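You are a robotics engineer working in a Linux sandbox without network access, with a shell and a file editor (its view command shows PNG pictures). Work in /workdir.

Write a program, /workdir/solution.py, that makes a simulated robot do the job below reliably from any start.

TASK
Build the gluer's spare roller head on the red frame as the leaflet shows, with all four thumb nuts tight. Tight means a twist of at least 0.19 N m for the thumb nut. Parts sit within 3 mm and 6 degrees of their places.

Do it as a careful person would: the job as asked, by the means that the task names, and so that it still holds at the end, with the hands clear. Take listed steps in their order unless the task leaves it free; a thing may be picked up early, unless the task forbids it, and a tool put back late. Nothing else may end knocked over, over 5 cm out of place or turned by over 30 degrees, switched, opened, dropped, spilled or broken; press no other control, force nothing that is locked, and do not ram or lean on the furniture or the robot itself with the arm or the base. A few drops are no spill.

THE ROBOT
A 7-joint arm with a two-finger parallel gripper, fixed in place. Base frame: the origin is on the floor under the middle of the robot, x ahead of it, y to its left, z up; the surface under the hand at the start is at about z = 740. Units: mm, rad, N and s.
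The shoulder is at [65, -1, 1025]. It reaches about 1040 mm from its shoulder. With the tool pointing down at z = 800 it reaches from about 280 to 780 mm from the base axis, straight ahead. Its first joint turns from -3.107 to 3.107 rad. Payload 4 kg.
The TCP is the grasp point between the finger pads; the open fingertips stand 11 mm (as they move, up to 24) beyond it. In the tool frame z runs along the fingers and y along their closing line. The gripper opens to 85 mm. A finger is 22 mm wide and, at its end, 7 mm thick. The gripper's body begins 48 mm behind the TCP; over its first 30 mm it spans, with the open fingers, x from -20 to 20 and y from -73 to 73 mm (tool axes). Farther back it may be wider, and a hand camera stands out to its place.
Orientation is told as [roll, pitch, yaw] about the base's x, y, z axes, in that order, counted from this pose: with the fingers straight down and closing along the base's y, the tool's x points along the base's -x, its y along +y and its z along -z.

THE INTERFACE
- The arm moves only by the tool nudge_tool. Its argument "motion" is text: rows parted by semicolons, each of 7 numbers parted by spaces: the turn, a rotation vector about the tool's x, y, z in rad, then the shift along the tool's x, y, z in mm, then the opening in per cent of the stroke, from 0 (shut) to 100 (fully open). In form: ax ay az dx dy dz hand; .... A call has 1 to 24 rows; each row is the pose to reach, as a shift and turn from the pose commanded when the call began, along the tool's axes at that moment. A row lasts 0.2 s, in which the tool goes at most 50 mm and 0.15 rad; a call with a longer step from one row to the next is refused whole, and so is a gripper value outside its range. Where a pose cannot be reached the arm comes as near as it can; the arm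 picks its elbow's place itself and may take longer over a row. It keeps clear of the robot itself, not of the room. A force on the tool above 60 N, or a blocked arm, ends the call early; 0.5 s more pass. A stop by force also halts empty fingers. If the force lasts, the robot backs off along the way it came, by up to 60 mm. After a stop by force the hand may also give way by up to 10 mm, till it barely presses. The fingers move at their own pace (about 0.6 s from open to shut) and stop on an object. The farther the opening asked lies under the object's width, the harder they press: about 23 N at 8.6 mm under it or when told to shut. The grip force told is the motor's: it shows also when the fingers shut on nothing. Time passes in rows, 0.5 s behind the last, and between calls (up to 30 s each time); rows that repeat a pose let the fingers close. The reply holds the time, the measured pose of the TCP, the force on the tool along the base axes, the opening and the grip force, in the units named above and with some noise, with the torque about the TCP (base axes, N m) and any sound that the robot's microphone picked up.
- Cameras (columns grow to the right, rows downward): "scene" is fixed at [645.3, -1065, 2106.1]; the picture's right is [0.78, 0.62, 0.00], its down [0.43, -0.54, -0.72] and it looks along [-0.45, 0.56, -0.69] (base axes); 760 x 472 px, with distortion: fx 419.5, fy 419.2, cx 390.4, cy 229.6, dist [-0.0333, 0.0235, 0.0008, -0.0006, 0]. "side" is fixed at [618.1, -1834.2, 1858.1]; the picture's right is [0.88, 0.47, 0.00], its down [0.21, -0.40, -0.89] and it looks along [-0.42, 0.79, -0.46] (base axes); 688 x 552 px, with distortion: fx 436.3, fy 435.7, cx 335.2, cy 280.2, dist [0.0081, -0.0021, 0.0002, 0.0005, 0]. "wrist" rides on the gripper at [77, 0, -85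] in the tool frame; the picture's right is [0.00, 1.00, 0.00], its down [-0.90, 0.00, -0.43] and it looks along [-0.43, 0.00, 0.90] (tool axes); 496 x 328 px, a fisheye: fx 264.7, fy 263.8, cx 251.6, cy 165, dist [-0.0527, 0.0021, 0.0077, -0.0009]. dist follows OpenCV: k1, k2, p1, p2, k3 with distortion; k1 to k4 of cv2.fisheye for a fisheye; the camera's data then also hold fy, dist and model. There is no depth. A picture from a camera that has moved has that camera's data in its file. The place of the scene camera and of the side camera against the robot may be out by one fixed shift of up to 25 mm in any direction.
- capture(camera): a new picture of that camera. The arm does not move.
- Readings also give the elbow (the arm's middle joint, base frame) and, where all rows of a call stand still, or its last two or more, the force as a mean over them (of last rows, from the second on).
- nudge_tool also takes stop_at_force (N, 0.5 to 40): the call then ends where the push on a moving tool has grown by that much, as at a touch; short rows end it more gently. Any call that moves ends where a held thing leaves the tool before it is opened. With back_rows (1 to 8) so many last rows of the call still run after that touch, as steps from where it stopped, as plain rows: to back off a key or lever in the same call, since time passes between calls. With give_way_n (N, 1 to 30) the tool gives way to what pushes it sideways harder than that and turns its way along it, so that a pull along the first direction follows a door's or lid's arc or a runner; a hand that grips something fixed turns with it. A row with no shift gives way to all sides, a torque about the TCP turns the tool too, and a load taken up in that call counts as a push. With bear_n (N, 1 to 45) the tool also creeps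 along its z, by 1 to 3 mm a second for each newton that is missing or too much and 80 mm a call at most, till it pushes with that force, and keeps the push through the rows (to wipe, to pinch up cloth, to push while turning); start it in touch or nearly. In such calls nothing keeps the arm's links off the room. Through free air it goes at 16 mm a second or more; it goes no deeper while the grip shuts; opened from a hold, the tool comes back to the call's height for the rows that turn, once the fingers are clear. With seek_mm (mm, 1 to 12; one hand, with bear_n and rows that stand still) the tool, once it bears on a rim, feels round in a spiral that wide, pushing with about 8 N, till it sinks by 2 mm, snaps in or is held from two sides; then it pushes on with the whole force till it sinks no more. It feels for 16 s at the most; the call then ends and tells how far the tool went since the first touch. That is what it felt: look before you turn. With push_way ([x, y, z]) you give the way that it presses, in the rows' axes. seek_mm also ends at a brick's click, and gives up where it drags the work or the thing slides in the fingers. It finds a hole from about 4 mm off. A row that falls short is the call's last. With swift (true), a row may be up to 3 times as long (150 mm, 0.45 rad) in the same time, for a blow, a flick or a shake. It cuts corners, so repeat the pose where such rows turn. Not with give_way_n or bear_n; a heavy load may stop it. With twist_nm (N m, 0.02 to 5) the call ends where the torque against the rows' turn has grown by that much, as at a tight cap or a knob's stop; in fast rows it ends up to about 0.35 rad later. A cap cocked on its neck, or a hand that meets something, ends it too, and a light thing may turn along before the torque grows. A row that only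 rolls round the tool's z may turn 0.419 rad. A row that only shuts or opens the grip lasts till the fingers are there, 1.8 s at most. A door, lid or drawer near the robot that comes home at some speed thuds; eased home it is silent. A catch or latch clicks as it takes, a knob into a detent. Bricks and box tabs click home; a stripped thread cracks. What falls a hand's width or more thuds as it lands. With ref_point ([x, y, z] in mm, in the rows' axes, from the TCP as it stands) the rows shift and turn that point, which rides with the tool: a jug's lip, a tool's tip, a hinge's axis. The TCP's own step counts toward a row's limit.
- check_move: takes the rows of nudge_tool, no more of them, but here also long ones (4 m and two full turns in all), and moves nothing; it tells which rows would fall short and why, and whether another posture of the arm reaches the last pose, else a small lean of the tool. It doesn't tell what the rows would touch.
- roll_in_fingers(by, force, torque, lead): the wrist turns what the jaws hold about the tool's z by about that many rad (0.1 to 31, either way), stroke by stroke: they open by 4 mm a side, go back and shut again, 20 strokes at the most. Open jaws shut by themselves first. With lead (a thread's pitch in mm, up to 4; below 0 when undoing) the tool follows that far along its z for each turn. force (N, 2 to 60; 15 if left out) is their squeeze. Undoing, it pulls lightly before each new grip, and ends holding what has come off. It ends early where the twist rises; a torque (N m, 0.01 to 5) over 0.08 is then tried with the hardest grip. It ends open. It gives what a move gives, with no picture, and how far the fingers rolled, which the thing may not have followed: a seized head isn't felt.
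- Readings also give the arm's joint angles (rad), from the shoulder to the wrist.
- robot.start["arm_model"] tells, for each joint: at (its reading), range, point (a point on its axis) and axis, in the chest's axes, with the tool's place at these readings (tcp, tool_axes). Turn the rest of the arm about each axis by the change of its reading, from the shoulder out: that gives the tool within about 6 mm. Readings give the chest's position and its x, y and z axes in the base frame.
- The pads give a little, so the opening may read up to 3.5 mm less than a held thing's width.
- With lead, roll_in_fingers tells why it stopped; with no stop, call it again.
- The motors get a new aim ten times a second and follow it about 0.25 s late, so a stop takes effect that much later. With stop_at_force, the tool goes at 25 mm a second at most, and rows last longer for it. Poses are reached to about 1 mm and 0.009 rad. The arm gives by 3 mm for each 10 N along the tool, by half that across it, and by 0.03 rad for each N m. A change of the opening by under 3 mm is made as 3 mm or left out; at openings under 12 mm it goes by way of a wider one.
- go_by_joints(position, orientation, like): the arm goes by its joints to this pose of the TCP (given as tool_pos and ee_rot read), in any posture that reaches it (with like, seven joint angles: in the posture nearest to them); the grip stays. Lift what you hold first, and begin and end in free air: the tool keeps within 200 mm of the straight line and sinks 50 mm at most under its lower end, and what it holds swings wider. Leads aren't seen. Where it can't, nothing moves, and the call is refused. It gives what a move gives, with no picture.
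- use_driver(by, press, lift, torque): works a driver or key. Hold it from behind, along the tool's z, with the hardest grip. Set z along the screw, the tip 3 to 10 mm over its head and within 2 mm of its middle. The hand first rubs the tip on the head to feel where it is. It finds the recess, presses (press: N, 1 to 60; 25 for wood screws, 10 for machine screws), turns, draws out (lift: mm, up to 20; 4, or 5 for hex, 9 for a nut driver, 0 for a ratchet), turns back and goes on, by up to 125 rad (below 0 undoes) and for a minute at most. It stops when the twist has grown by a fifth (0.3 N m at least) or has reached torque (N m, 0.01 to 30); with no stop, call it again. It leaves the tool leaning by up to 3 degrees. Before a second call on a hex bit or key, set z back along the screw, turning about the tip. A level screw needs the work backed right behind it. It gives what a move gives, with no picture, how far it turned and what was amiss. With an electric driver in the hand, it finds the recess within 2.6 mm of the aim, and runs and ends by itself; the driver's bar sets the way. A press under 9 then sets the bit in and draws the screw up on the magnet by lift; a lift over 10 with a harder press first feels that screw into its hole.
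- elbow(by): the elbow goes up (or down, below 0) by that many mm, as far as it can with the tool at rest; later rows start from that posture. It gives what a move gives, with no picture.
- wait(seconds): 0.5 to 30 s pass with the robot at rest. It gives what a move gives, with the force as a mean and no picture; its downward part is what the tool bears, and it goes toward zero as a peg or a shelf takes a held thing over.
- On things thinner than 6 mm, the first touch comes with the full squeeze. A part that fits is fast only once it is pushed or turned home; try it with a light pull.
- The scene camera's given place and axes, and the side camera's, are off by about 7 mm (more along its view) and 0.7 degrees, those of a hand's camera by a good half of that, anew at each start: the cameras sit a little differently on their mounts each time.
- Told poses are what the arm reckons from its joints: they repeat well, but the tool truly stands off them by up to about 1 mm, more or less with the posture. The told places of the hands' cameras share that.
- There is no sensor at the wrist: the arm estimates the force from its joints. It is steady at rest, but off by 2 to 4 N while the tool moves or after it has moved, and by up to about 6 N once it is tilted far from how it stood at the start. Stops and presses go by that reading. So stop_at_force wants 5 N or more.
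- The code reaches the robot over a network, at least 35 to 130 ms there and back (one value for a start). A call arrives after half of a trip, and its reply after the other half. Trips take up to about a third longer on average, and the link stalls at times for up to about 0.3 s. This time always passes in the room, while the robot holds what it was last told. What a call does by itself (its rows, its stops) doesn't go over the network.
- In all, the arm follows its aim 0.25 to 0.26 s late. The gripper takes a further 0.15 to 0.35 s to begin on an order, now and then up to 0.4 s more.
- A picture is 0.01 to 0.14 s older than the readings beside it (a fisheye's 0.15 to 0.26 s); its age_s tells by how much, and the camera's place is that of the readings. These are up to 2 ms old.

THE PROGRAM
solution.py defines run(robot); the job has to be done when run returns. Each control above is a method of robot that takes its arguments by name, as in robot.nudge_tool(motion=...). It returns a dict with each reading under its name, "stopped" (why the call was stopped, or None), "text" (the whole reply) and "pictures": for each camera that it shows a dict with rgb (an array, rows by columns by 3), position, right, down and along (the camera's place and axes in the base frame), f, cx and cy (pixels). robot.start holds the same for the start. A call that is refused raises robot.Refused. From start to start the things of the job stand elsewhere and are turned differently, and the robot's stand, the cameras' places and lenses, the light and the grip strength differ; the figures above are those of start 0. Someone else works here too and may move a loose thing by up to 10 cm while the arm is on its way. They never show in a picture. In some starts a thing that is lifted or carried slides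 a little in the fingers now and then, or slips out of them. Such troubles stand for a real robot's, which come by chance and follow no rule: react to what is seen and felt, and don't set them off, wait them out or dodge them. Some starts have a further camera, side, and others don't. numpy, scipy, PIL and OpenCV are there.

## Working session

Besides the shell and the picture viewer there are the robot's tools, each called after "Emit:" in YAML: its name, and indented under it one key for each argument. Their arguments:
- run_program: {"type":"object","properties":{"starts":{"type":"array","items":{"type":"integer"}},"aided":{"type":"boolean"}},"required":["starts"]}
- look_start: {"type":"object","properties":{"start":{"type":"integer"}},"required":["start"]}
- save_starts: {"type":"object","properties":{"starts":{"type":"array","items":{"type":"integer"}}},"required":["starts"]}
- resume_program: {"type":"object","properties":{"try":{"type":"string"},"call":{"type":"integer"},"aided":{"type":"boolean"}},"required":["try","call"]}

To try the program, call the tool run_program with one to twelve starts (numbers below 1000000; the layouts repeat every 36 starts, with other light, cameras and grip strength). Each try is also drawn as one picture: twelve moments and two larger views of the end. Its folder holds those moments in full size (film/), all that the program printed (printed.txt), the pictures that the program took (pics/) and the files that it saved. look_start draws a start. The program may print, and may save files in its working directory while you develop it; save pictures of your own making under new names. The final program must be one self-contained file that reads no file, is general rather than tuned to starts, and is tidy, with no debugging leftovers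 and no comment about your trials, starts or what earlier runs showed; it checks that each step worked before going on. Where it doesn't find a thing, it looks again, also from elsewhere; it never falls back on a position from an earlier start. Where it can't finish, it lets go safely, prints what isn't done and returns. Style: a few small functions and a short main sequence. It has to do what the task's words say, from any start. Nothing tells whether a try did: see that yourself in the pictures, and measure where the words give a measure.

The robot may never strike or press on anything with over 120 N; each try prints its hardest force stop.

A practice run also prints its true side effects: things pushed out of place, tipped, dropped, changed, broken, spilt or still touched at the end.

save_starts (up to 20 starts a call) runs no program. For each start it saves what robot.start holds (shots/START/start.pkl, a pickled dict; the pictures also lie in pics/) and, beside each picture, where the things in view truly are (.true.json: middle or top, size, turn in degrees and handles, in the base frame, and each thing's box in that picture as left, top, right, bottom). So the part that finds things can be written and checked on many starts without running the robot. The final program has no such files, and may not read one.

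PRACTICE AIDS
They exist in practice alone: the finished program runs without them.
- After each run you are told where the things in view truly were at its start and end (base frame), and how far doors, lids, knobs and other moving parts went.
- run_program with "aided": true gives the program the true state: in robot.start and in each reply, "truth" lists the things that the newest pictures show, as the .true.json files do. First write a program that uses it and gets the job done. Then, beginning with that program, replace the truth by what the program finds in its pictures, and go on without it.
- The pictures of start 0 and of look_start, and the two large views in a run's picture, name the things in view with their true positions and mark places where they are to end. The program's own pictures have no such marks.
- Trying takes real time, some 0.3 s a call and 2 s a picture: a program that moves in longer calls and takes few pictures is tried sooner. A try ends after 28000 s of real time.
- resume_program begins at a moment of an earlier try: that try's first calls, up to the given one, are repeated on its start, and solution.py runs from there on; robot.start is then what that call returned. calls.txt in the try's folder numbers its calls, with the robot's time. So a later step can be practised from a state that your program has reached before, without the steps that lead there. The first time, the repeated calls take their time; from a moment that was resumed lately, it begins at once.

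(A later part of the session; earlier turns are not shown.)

```bash
cd /workdir && cat src/7_work.py; cat dev/harness.py dev/none.py dev/ed.py
```

```text
# ---------------------------------------------------------------- handling the parts

STEADY = np.array([2, 0.8, 0.02, 1e-4, 1e-4, 1e-4])  # how sure a held part's pose is, in the tool's axes
SLID = np.array([5, 0.8, 5, 0.01, 0.3, 0.003])
PROBES = ((1, 0), (-1, 0), (0, 1), (0, -1), (2, 0), (-2, 0), (1, 1), (-1, 1), (-1, -1), (1, -1),
          (0, 2), (0, -2), (3, 0), (-3, 0))
TWIST = 0.3  # N m, with a margin over the 0.19 that counts as tight


class Grip:
    """A part in the fingers, from taking it to letting it go."""

    def __init__(self, arm, bench, part, hold):
        self.arm, self.bench, self.part, self.pinch = arm, bench, part, hold.grasp.pinch
        self.name, self.held = part.kind.name, inv(hold.grasp.tool)  # the part's pose in the tool's axes
        self.in_sight = True

    def holds(self):
        width = self.pinch.width
        if self.pinch.sense < 0:  # spread fingers bend, so their opening tells nothing
            return self.arm.opening > width and self.in_sight
        return self.arm.opening == 0 and width - min(4, width / 2) < self.arm.width < width + 3.5

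    def check(self):
        if not self.holds():
            self.bench.parts.remove(self.part)
            raise Trouble(f'the {self.name} is not in the fingers')

    def take(self, hold):
        arm = self.arm
        arm.travel(hold.tool @ pose(-Z * APPROACH), Relief(self.bench, 25), hold.opening)
        short = arm.feel(hold.tool, 3)
        if short < 4:
            arm.glide(hold.tool @ pose(-Z * (short + 0.5) * (short > 1.5)))
            miss = inv(arm.tool) @ hold.tool
            self.held = pose(miss[:3, 3] * (1, 0, 1), turn_of(miss) * Y) @ self.held
            arm.grip(0 if self.pinch.sense > 0 else self.pinch.width + 6)
        if DEBUG: DEBUG('grip', short, arm.width, arm.reply['gripper_force'])
        if not self.holds():
            self.bench.failed.append(hold.tool)
            self.let_go(hold)
            raise Trouble(f'the fingers got no grip on the {self.name}')
        stuck = arm.feel(pose(Z * 30) @ arm.aim, 6, 18) > 15
        self.check()
        if stuck:
            self.let_go(hold)
            raise Trouble(f'the {self.name} is stuck')

    def let_go(self, hold):
        self.part.pose = self.arm.tool @ self.held if self.holds() else self.part.pose
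        self.arm.grip(hold.opening)
        self.arm.feel(self.arm.aim @ pose(-Z * APPROACH), 8, 15)

    def carry(self, tool):
        try:
            self.arm.travel(tool, Relief(self.bench, 25, self.part), load=apply(self.held, self.part.kind.shape.edges))
        finally:
            self.part.pose = self.arm.tool @ self.held
            self.check()

    def look(self):
        """Takes a picture and finds in it how the part sits in the fingers."""
        view, kind = self.arm.photograph(), self.part.kind
        pads = view.tool @ pose(Z * (fingertip(self.pinch.width) - 5))
        poses = [pads @ pose(turn=Y * swing) @ inv(pads) @ view.tool @ self.held for swing in np.arange(-8, 9) * 0.08]
        shifts = lattice(np.arange(-14, 15), (0,), np.arange(-3, 13)) * 1.5 @ view.tool[:3, :3].T
        steady = judge(kind, fit(kind.shape, view.tool @ self.held, [view], STEADY, axes=view.tool), [view])
        slid = best_of(kind, [fit(kind.shape, T, [view], SLID, axes=view.tool)
                              for T in [steady.pose, *search(kind, [view], poses, shifts)]], [view])
        apart = norm(apply(slid.pose, kind.shape.edges) - apply(steady.pose, kind.shape.edges), axis=1).max()
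        best = slid if slid.worth > steady.worth + (0.06 if apart > 3 else 0.15) * steady.length else steady
        self.part.pose, self.in_sight = best.pose, min(best.edges, best.fill) > 0.25
        if DEBUG: DEBUG('hand', self.part, view, self.held, steady, slid)
        self.check()
        self.held = inv(view.tool) @ self.part.pose
        return view

    def headroom(self, T, allowed):
        """How far above a pose the part has to stay, for the gripper to clear the things around it."""
        tool = T @ inv(self.held)
        rise = -Relief(self.bench, -1, self.part).gap(apply(tool, sweep(self.pinch.width, self.pinch.width)))
        if DEBUG: DEBUG('headroom', rise) if rise > 0 else None
        if strain(tool) == np.inf or rise > allowed:
            raise Trouble(f'the {self.name} has shifted too far in the fingers')
        return max(rise, 0)

    def put_down(self, hold):
        self.carry(pose(Z * 25) @ hold.tool)
        self.look()
        self.arm.feel(pose(Z * self.headroom(hold.pose, 5)) @ hold.pose @ inv(self.held), 2, 6)
        self.let_go(hold)

    def put_back(self, hold):
        """Sets the part down where it was taken or, failing that, where it is."""
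        try:
            self.carry(pose(Z * 40) @ hold.tool)
        finally:
            if self.holds():
                self.arm.feel(pose(Z * (hold.tool - self.arm.aim)[2, 3]) @ self.arm.aim, 2, 6)
                self.let_go(hold)

    def insert(self, hold, seat):
        """Brings the part over its guides, aims it by sight and lowers it."""
        arm, bench, kind = self.arm, self.bench, self.part.kind
        place = inv(bench.frame) @ hold.pose
        rise = apply(place, kind.shape.middle)[2] - kind.shape.middle[2] - seat[2]
        high, low = STUD_TOP + 6 - apply(place, kind.shape.edges)[:, 2].min(), max(kind.entry + 4 - seat[2] - rise, 3)

        def tool(height):
            return bench.frame @ pose(Z * height) @ place @ inv(self.held)
        self.carry(tool(high))
        try:
            for height in (high, low, low):
                for _ in range(3):
                    arm.feel(tool(height), 10, 10)
                    if not bench.follow_frame([self.look()]):
                        raise Trouble('the frame is not where it was')
                    lowest = self.headroom(bench.frame @ place, max(kind.slide - rise, 2))
                    if height > low or norm((arm.tool - tool(height))[:3, 3]) < 2:
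                        break
                arm.glide(tool(height))
                if height == low:
                    arm.settle(tool(low))
                    if self.lower(tool(lowest)):
                        return
            raise Trouble(f'the {self.name} does not go into its place')
        except Trouble:
            if self.holds() and arm.feel(pose(Z * (tool(high) - arm.aim)[2, 3]) @ arm.aim, 5, 15) > 8:
                self.let_go(hold)
            raise

    def lower(self, goal):
        """Lowers the part, slowly where its guides take it and at the end, and feels for the way where it catches."""
        arm = self.arm
        for _ in range(3):
            inside = (arm.tool - goal)[2, 3] - 10
            for level, speed in [(inside, 1), (4, 4)] * int(inside > 6) + [(0, 1)]:
                if arm.feel(pose(Z * level) @ goal, speed, 6) > 2:
                    break
            if DEBUG: DEBUG('lowered', (arm.tool - goal)[2, 3], self.part.pose[2, 3] - (goal @ self.held)[2, 3])
            self.check()
            if (arm.tool - goal)[2, 3] < (9 if self.part.kind is TROUGH else 3):  # the trough is eased in afterwards
                return True
            aim = self.way_in(goal)
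            if aim is None:
                arm.glide(pose(Z * (arm.tool - goal)[2, 3]) @ goal)
                return (arm.tool - goal)[2, 3] < 5
            goal = aim
        return False

    def way_in(self, goal):
        """Tries a little to each side of where the part has caught: the goal shifted to where it sinks, or None."""
        arm, across = self.arm, goal[:3, 1] * (1, 1, 0)
        for sideways, inward in PROBES:
            aim, caught = pose(sideways * np.cross(across, Z) + inward * across) @ goal, (arm.tool - goal)[2, 3]
            arm.follow([pose(Z * 3.5) @ arm.aim, pose(Z * (caught + 3.5)) @ aim, pose(Z * (caught + 1.5)) @ aim])
            arm.feel(pose(Z * (caught - 4.5)) @ aim, 0.7, 9)
            if DEBUG: DEBUG('probe', sideways, inward, caught, (arm.tool - goal)[2, 3], arm.reply['wrist_force'])
            self.check()
            if (arm.tool - goal)[2, 3] < caught - 2.5:
                return aim
        return None


def roll(arm, by, **options):
    """Rolls the nut in the fingers until something ends that; tells how far, and what ended it."""
    turned = 0
    while turned < abs(by):
        reply = arm.call('roll_in_fingers', by=31 * np.sign(by), lead=np.sign(by), force=15, **options)
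        turned += max(abs(reply['fingers rolled']), 5)
        if DEBUG: DEBUG('roll', reply['text'].split('fingers rolled')[-1], arm.tool[2, 3], reply['joint angles'][6])
        if reply['stopped']:
            break
    return turned, reply['stopped'] or ''


def tighten(arm, bench, seat):
    """Screws down the nut that sits on a stud between the fingers; one that binds early or never is undone again."""
    arm.grip(NUT.pinches[0].width + 10)
    yaw = np.arctan2(arm.tool[1, 1], arm.tool[0, 1]) - np.pi / 2
    arm.glide(pose(apply(bench.frame, seat + Z * (THREAD + 6 + fingertip(24))), Z * yaw) @ DOWN)
    turned, end = roll(arm, 70, torque=TWIST)
    if turned > 28 and 'torque asked for' in end:
        return True
    roll(arm, -55)
    return False


def seat_error(bench, part, seat):
    """How far a part stands from a seat and how far it is turned from it."""
    kind, T = part.kind, bench.frame @ pose(seat)
    turns = (turn_of(inv(T @ alias) @ part.pose) * (np.arange(3) != kind.round_about) for alias in aliases(kind))
    return part.middle - apply(T, kind.shape.middle), min(map(norm, turns))


def is_seated(bench, part, seat):
    shift, turn = seat_error(bench, part, seat)
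    if DEBUG: DEBUG('check', bench, part, shift, turn)
    return norm(shift[:2]) < 2.4 and -4 < shift[2] < 1.6 and turn < 0.09


def find_at_seat(bench, part, seat, views):
    """Finds the pose of a part that should be at a seat; tells whether the views show it."""
    kind, others, T = part.kind, bench.things(part), bench.frame @ pose(seat)
    raised = [T @ pose(Z * 4, tilt) for tilt in (0 * X, 0.1 * X, -0.1 * X, 0.05 * Y, -0.05 * Y)]
    fits = [fit(kind.shape, guess, views, FREE, others, (6, 4, 3, 2, 1.5, 1.5)) for guess in (T, part.pose, *raised)]
    best = level_if_likely(kind, best_of(kind, fits, views, others), views, others)
    part.pose = best.pose
    if DEBUG: DEBUG('found', part, best, views)
    return best.edges > 0.3


def is_near(bench, part, seat):
    shift, turn = seat_error(bench, part, seat)
    return norm(shift) < 20 and turn < 0.3


def ease_in(arm, bench, part, seat, excess):
    """Slides the trough off the lugs it has caught on: toward its low side, where the other lugs stop it."""
    home, grasp = bench.frame @ pose(seat), grasps(TROUGH)[0]
    now = min((inv(home) @ part.pose @ alias for alias in aliases(TROUGH)), key=lambda T: norm(turn_of(T)))
    walls, slope = apply(now, Z * 20) - Z * 19, now[:2, 2]
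    start = home @ pose(walls, Z * turn_of(now)[2])
    goal = home @ pose((*(20 * slope + excess * (slope / (0.03, 0.07)).clip(-1, 1)), walls[2]))
    tool = min((alias @ grasp.tool for alias in aliases(TROUGH)), key=lambda tool: strain(goal @ tool))
    if DEBUG: DEBUG('ease', walls, slope * 100, np.degrees(turn_of(now)[2]), (inv(home) @ goal)[:3, 3])
    arm.travel(pose(Z * 45) @ start @ tool, Relief(bench, 25), 10)
    if arm.feel(start @ tool, 5) < 3:
        arm.grip(grasp.pinch.width + 6)
        arm.glide(goal @ tool, 4)
        if DEBUG: DEBUG('eased', (inv(goal) @ arm.tool @ inv(tool))[:3, 3], arm.reply['wrist_force'], arm.width)
        arm.grip(10)
    arm.feel(pose(Z * 45) @ arm.aim, 8, 15)


def confirm(arm, bench, part, seat):
    """Tells whether a part that was left at a seat sits in it, or could be eased into it."""
    for excess in (1.8, 2.1, 2.4, 2.7, 3, 3, None):
        views = look_at(arm, bench, apply(bench.frame, seat + part.kind.shape.middle), 200, 0.4, 2, part)
        if not (bench.follow_frame(views) and find_at_seat(bench, part, seat, views)):
            return False
        if is_seated(bench, part, seat):
            return True
        if part.kind is not TROUGH or not excess or not is_near(bench, part, seat):
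            return False
        ease_in(arm, bench, part, seat, excess)


def inspect(arm, bench, part):
    """Finds a loose part's pose from close by."""
    views, before = [], Part(part.kind, part.pose)
    for least in (0.5, 0.38):
        views += look_at(arm, bench, part.middle, 230 if part.kind.large else 175, 0.5, 3, part, views)
        merit = bench.pinpoint(part, views) if views else 0
        if DEBUG: DEBUG('inspect', part, merit, views)
        if merit > least:
            return
        if merit < 0.2:
            break
    bench.parts.remove(part)
    bench.mistaken.append(before)
    part.pose = before.pose
    raise Trouble(f'the {part.kind.name} is not where it was')


def square_up(bench, part, seat):
    """A part that has caught in its guides is taken as it went in: square to the frame."""
    shift, turn = seat_error(bench, part, seat)
    if norm(shift[:2]) < 4 and turn < 0.15:
        part.pose = bench.frame @ pose(seat + Z * shift[2])


def deliver(arm, bench, part, start, end, seat):
    """Carries a part to a seat or, without one, to another place on the bench; tells whether it is seated."""
    grip = Grip(arm, bench, part, start)
    try:
        grip.take(start)
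        if not seat:
            return grip.put_down(end)
        grip.insert(end, seat)
    except Trouble:
        if grip.holds():
            grip.put_back(start)
        raise
    if part.kind is NUT:
        part.pose = arm.tool @ grip.held
        tight, end.opening = tighten(arm, bench, seat), NUT.pinches[0].width + 10
        grip.let_go(end)
        return tight
    grip.let_go(end)
    return confirm(arm, bench, part, seat)


def move(arm, bench, part, seat=None):
    """One go at a loose part: builds it in, or puts it down where it is easier to take or out of the way."""
    inspect(arm, bench, part)
    if not (seat and part.kind is not NUT and is_near(bench, part, seat) and confirm(arm, bench, part, seat)):
        if seat:
            square_up(bench, part, seat)
        way = plan(bench, part, seat)
        if not way:
            return False
        start, end, final = way
        if DEBUG: DEBUG('plan', part, start, end, final)
        if not deliver(arm, bench, part, start, end, final and seat):
            return True
    part.pose, part.seat = bench.frame @ pose(seat), seat
    if DEBUG: DEBUG('built', bench)
    return True


def gap_between(one, other):
    a, b = (apply(part.pose, part.kind.shape.edges[::5]) for part in (one, other))
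    return norm(a[:, None] - b, axis=2).min()


def make_room(arm, bench, part):
    """Moves one of a part's neighbours out of the way; tells whether it could."""
    gaps = {other: gap_between(part, other) for other in bench.parts if other.seat is None and other is not part}
    return any(move(arm, bench, other) for other in sorted(gaps, key=gaps.get) if gaps[other] < 45)


def build_in(arm, bench, kind, seat):
    """Keeps at one seat until a part sits in it."""
    part, trouble, setbacks, unsure = Part(FRAME, bench.frame), f'no {kind.name} is to be seen', 0, False
    for _ in range(20):
        ours = [one for one in bench.parts if one.kind is kind and one.seat is None]
        ours.sort(key=lambda one: norm(one.middle - apply(bench.frame, seat)))
        try:
            if unsure or not ours:
                setbacks, unsure = setbacks + (not unsure), False
                look_again(arm, bench, kind, part.middle)
            elif not any(move(arm, bench, part := one, seat) for one in ours):
                trouble = f'there is no way to take hold of the {kind.name}'
                setbacks += not make_room(arm, bench, ours[0])
        except Trouble as error:
            if DEBUG: DEBUG('TROUBLE', str(error))
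            trouble, unsure = error, True
        if part.seat == seat:
            return
        if setbacks > 3:
            break
    raise Trouble(trouble)


# ---------------------------------------------------------------- the frame

REACH = 688  # from the shoulder, for a tool that points straight down


def farthest(frame, seats):
    return norm((apply(frame, seats) - SHOULDER)[:, :2], axis=1).max()


def slide_frame(arm, bench, goal, height, yaw, width):
    """Pinches one of the frame's towers at this height, slides the frame to a pose and finds it anew."""
    grips = [pose(place, Z * (yaw + half)) @ DOWN for place in towers(height + fingertip(width)) for half in (0, np.pi)]
    grip = min(grips, key=lambda grip: strain(pose(Z * 45) @ bench.frame @ grip) + strain(goal @ grip))
    arm.travel(pose(Z * 45) @ bench.frame @ grip, Relief(bench, 25), width + 12)
    if arm.feel(bench.frame @ grip, 4) < 3:
        arm.grip(0)
        if abs(arm.width - width) < 3:
            arm.glide(goal @ grip, 4, stop_at_force=40)
            if DEBUG: DEBUG('slid', arm.reply['wrist_force'], arm.reply['stopped'], arm.width)
            bench.shift_frame(standing(arm.tool @ inv(grip)))
        arm.grip(width + 12)
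    arm.feel(pose(Z * 45) @ arm.tool, 8, 15)
    if not bench.follow_frame(look_at_frame(arm, bench)):
        raise Trouble('the frame is not where it should be')
    if DEBUG: DEBUG('frame now', (bench.frame - goal)[:3, 3], np.degrees(turn_of(inv(goal) @ bench.frame)[2]), farthest(bench.frame, NUT.seats))


def nearer(bench, seats):
    """A pose for the frame that has the seats within reach, and free mat on the way there."""
    taken = (bench.ground > TABLE) + 3.0 * bench.footprint(bench.loose(), 6) + 0.3 * (bench.area == 0)

    def effort(goal):
        corners = np.vstack([apply(T, lattice((-117, 117), (-82, 82), (0,))) for T in (bench.frame, goal)])
        swept = filled(taken, [cv2.convexHull(np.float32((corners[:, :2] - bench.corner) / CELL - 0.5))])
        return norm((goal - bench.frame)[:3, 3]) + (swept * taken).sum()
    goals = [pose(shift) @ bench.frame for shift in lattice(*[np.arange(-150, 151, 6)] * 2, (0,))]
    return min((goal for goal in goals if 10 < REACH - farthest(goal, seats) < 22), key=effort)


def bring_within_reach(arm, bench, seats):
    """Slides the frame nearer if the seats are too far off; tells whether it did."""
    for tries in range(3):
        if farthest(bench.frame, seats) < REACH:
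            return tries > 0
        bench.bare |= bench.footprint(bench.things()[:1], 6) > 0
        slide_frame(arm, bench, nearer(bench, seats), 122, 0, 70)
    return True


def put_frame_back(arm, bench, home):
    for _ in range(3):
        away = inv(home) @ bench.frame
        if norm(away[:3, 3]) < 30 and norm(turn_of(away)) < 0.3:
            return
        slide_frame(arm, bench, home, 144.5, np.pi / 2, 18)
    raise Trouble('the frame is not back in its place')


def look_over(arm, bench):
    """A last look at the parts that are still in plain sight."""
    views = look_at_frame(arm, bench)
    bench.follow_frame(views)
    for part in [part for part in bench.parts if part.kind in (COMB, PLATE, BAR, NUT)]:
        others = bench.things(part)
        seen = judge(part.kind, fit(part.kind.shape, part.pose, views, (0.2, 0.2, 0.2, 1e-4, 1e-4, 1e-4), others), views, others)
        if DEBUG: DEBUG('last', part.kind.name, seen.edges, seen.length, (seen.pose - part.pose)[:3, 3])
        if seen.length > 200 and seen.edges < 0.2:
            raise Trouble(f'the {part.kind.name} is no longer in its place')


def run(robot):
    arm, steps, home = Arm(robot), [(kind, seat) for kind in LEAFLET for seat in kind.seats], None
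    try:
        bench = survey(arm)
        if DEBUG: DEBUG('state', bench)
        while steps:
            frame = bench.frame
            if steps[0][0] in (TROUGH, SHORT) and bring_within_reach(arm, bench, TROUGH.seats if steps[0][0] is TROUGH else NUT.seats):
                home = frame if home is None else home
            build_in(arm, bench, *steps[0])
            del steps[0]
        if home is not None:
            put_frame_back(arm, bench, home)
        look_over(arm, bench)
        print('The roller head is built and its four nuts are tight.')
    except Trouble as trouble:
        print(f'Stopped: {trouble}. Not built in:', ', '.join(kind.name for kind, _ in steps) or 'nothing')


# ======== development harness
import resource as _rs, pickle as _pk, time as _tm
_LOG = dict(pics=[], notes=[])
_photo = Arm.photograph
def _photograph(self):
    v = _photo(self)
    p = {k: v.lens[k] for k in v.lens if k not in ('rgb',)}
    p['png'] = cv2.imencode('.png', v.lens['rgb'])[1]; p['width'] = self.width; p['time'] = self.reply['time']
    p['tool'] = self.tool.copy(); v.index = len(_LOG['pics']); _LOG['pics'].append(p); _LOG['mount'] = self.mount; _LOG['gains'] = self.gains
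    return v
Arm.photograph = _photograph
def note(*a):
    _LOG['notes'].append((len(_LOG['pics']),) + a)
def say(*a):
    with open('log.txt', 'a') as f: print('p%d' % len(_LOG['pics']), *a, file=f)
def _d(A, B, k=None):
    D = inv(A) @ B; m = k.shape.middle if k else np.zeros(3)
    return np.round(np.r_[apply(D, m) - m, np.degrees(turn_of(D))], 1)
def _desc(h):
    g = h.grasp.tool
    return f"w{h.grasp.pinch.width:.0f} o{h.opening:.0f} lean{np.degrees(angle(h.tool[:3,2],-Z)):.0f} c{h.cost:.1f}"
def DEBUG(tag, *a):
    if tag == 'discover': return
    if tag == 'reckon': return note(tag, a)
    if tag == 'inspect':
        p, m, V = a; note(tag, p.kind.name, p.pose.copy(), [v.index for v in V])
        return say('==', p.kind.name, np.round(p.middle), 'tilt %.0f merit %.2f' % (np.degrees(angle(p.pose[:3, 2], Z)), m), 't', _LOG['pics'][-1]['time'])
    if tag == 'plan':
        p, s, e, final = a
        return say(tag, _desc(s), '>', _desc(e), 'at', np.round(e.pose[:3, 3]), 'tip', np.round(apply(s.grasp.tool, (0, 0, fingertip(s.grasp.pinch.width)))), final)
    if tag == 'ready':
        p, v = a; return note(tag, p.kind.name, p.pose.copy(), [v.index])
    if tag == 'hand':
        p, v, held, st, sl = a; note(tag, p.kind.name, p.pose.copy(), [v.index]); note('held', v.index, held.copy())
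        c = apply(held, p.kind.shape.middle)
        def d(s):
            D = inv(v.tool) @ s.pose @ inv(held); return str(np.round(np.r_[apply(D, c) - c, np.degrees(turn_of(D))], 1)) + ' e%.2f' % s.edges
        return say(tag, d(st), *(['SLID', d(sl)] if p.pose is sl.pose else []))
    if tag == 'frame':
        b, s, V = a; note(tag, 'frame', s.pose.copy(), [v.index for v in V])
        return say(tag, _d(b.frame, s.pose)[[0, 1, 2, 5]], 'e%.2f l%.0f' % (s.edges, s.length))
    if tag == 'found':
        p, s, V = a; note('check', p.kind.name, p.pose.copy(), [v.index for v in V]); _LOG['seen'] = s; return
    if tag == 'check':
        b, p, shift, tilt = a; s = _LOG.pop('seen', None)
        if norm(shift) > 30: return
        return say(tag, 'shift %.1f tilt %.1f' % (norm(shift), np.degrees(tilt)), np.round(shift @ b.frame[:3, :3], 1), 'e%.2f l%.0f' % ((s.edges, s.length) if s else (1, 0)))
    if tag == 'built':
        note('state', state(a[0])); return save()
    if tag in ('state', 'again'):
        note('state', state(a[0])); note('maps', a[0].corner, np.uint8(a[0].ground - 740), a[0].bare, a[0].area, a[0].boards, [v.index for v in a[1]] if len(a) > 1 else None)
        return say(tag, 'missing', [k.name for k in LEAFLET if a[0].missing(k)], _rs.getrusage(0).ru_maxrss // 1024, 'MB', round(_tm.process_time()), 'cpu')
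    if tag == 'TROUBLE': print('p%d' % len(_LOG['pics']), a[0][:60])
    say(tag, *[np.round(x, 2) if isinstance(x, (float, np.ndarray)) else ' / '.join(l for l in x.split('\n') if not l.startswith(('time', 'ee_rot', 'joint', 'elbow', 'chest'))) if isinstance(x, str) else x for x in a])
def save():
    _pk.dump(_LOG, open('log.pkl', 'wb'))
def state(bench):
    return bench.frame.copy(), [(p.kind.name, p.pose.copy(), p.seat) for p in bench.parts]
np.set_printoptions(suppress=True, linewidth=200)
_run = run
def run(robot):
    try: _run(robot)
    finally: save(); say('end', _rs.getrusage(0).ru_maxrss // 1024, 'MB', round(_tm.process_time()), 'cpu')
def sub(f, *pairs):
    f='/workdir/src/'+f; s=open(f).read()
    for a,b in zip(pairs[::2],pairs[1::2]):
        assert s.count(a)==1,(f,a,s.count(a))
        s=s.replace(a,b)
    open(f,'w').write(s)
```

```bash
cd /workdir && ls runs | tail -20; tail -12 runs/028_start7/log.txt | cut -c1-500; cat dev/x10.py; ls runs/029* 2>/dev/null; cat runs/029*/log.txt 2>/dev/null | tail -40 | cut -c1-400
```

```text
021_start6
021_start7
021_start9
022_start5
023_start5
024_start5
025_start5
026_start5
027_start5
028_start0
028_start10
028_start11
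028_start13
028_start14
028_start18
028_start19
028_start2
028_start3
028_start7
029_start7
p186 frame [ 0.   0.1  0.  -0. ] e0.55 l744
p187 hand [ 0.  0. -0.  0. -0.  0.] e0.54
p187 frame [-0.   0.2  0.  -0. ] e0.56 l737
p187 settled [-0.07  0.2   0.69] [0.17 0.17 0.14] 0.26
p187 lowered 0.69 11.8
p187 roll : 16.057 / strokes: 6 927.4 -3.06
p187 roll : 15.708 / strokes: 6 926.3 -3.06
p187 roll : 5.934 / strokes: 4 / stopped: the twist at the wrist rose to the torque asked for 925.3 -2.82
p188 travel tool_pos: [388.2, 225.2, 954.7] / wrist_force: [-1.4, 2.3, 1.4] / ft_torque: [-0.17, -0.19, 0.01] / gripper_width: 85.2 / gripper_force: 0.1 / out of reach, approached as far as the arm can: row 2 (row 2: joint 6, 7 at its end (1 is at the shoulder); short by 3.0 mm and 0.087 rad)
p188 travel tool_pos: [388.3, 223.9, 955.0] / wrist_force: [-1.7, 1.5, 1.3] / ft_torque: [0.02, -0.29, 0.02] / gripper_width: 85.2 / gripper_force: 0.1 / out of reach, approached as far as the arm can: row 2 (row 2: joint 6, 7 at its end (1 is at the shoulder); short by 4.0 mm and 0.105 rad)
p188 travel tool_pos: [387.8, 221.3, 954.5] / wrist_force: [-0.6, 1.4, 0.9] / ft_torque: [0.05, -0.2, -0.01] / gripper_width: 85.2 / gripper_force: 0.1 / out of reach, approached as far as the arm can: row 2 (row 2: joint 6, 7 at its end (1 is at the shoulder); short by 4.0 mm and 0.105 rad)
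p188 end 261 MB 170 cpu
def run(robot):
    arm=Arm(robot)
    def show(t):
        w=arm.tool[:3,3]-HAND*arm.tool[:3,2]-SHOULDER; e=np.array(arm.reply['elbow'])-SHOULDER
        print(t,'aside %.0f'%(np.cross(w*(1,1,0)/norm(w[:2]),e)[2]),np.round(e),np.round(arm.reply['joint angles'],2),np.round(arm.tool[:3,3],1),arm.reply['time'],arm.reply['stopped'])
    show('start')
    b=Bench(arm.tool[:3,3]); b.ground+=200; R=Relief(b,1)
    arm.travel(tool_at(0.6,420,1000,0,0,2.8),R); show('twist 2.8')
    arm.travel(tool_at(0.6,420,1000,0,0,-2.8),R); show('twist -2.8')
    for by in (-100,-100,500,500):
        try: arm.call('elbow',by=by); show(by); print(arm.reply['text'][-200:].replace('\n',' / ') if by>0 else '')
        except Trouble as t: print(t)
    arm.travel(tool_at(0.6,420,1000,0,0,0),R); show('twist 0')
    for by in (-100,-100,200,200):
        try: arm.call('elbow',by=by); show(by)
        except Trouble as t: print(t)
    arm.call('elbow',by=-100); show(-100)
    for a in (0.,1.,0.,1.):
        arm.travel(tool_at(a,420,1000,0,0,0),R); show(a)
calls.txt
film
film.png
pics
printed.txt
solution.py
```

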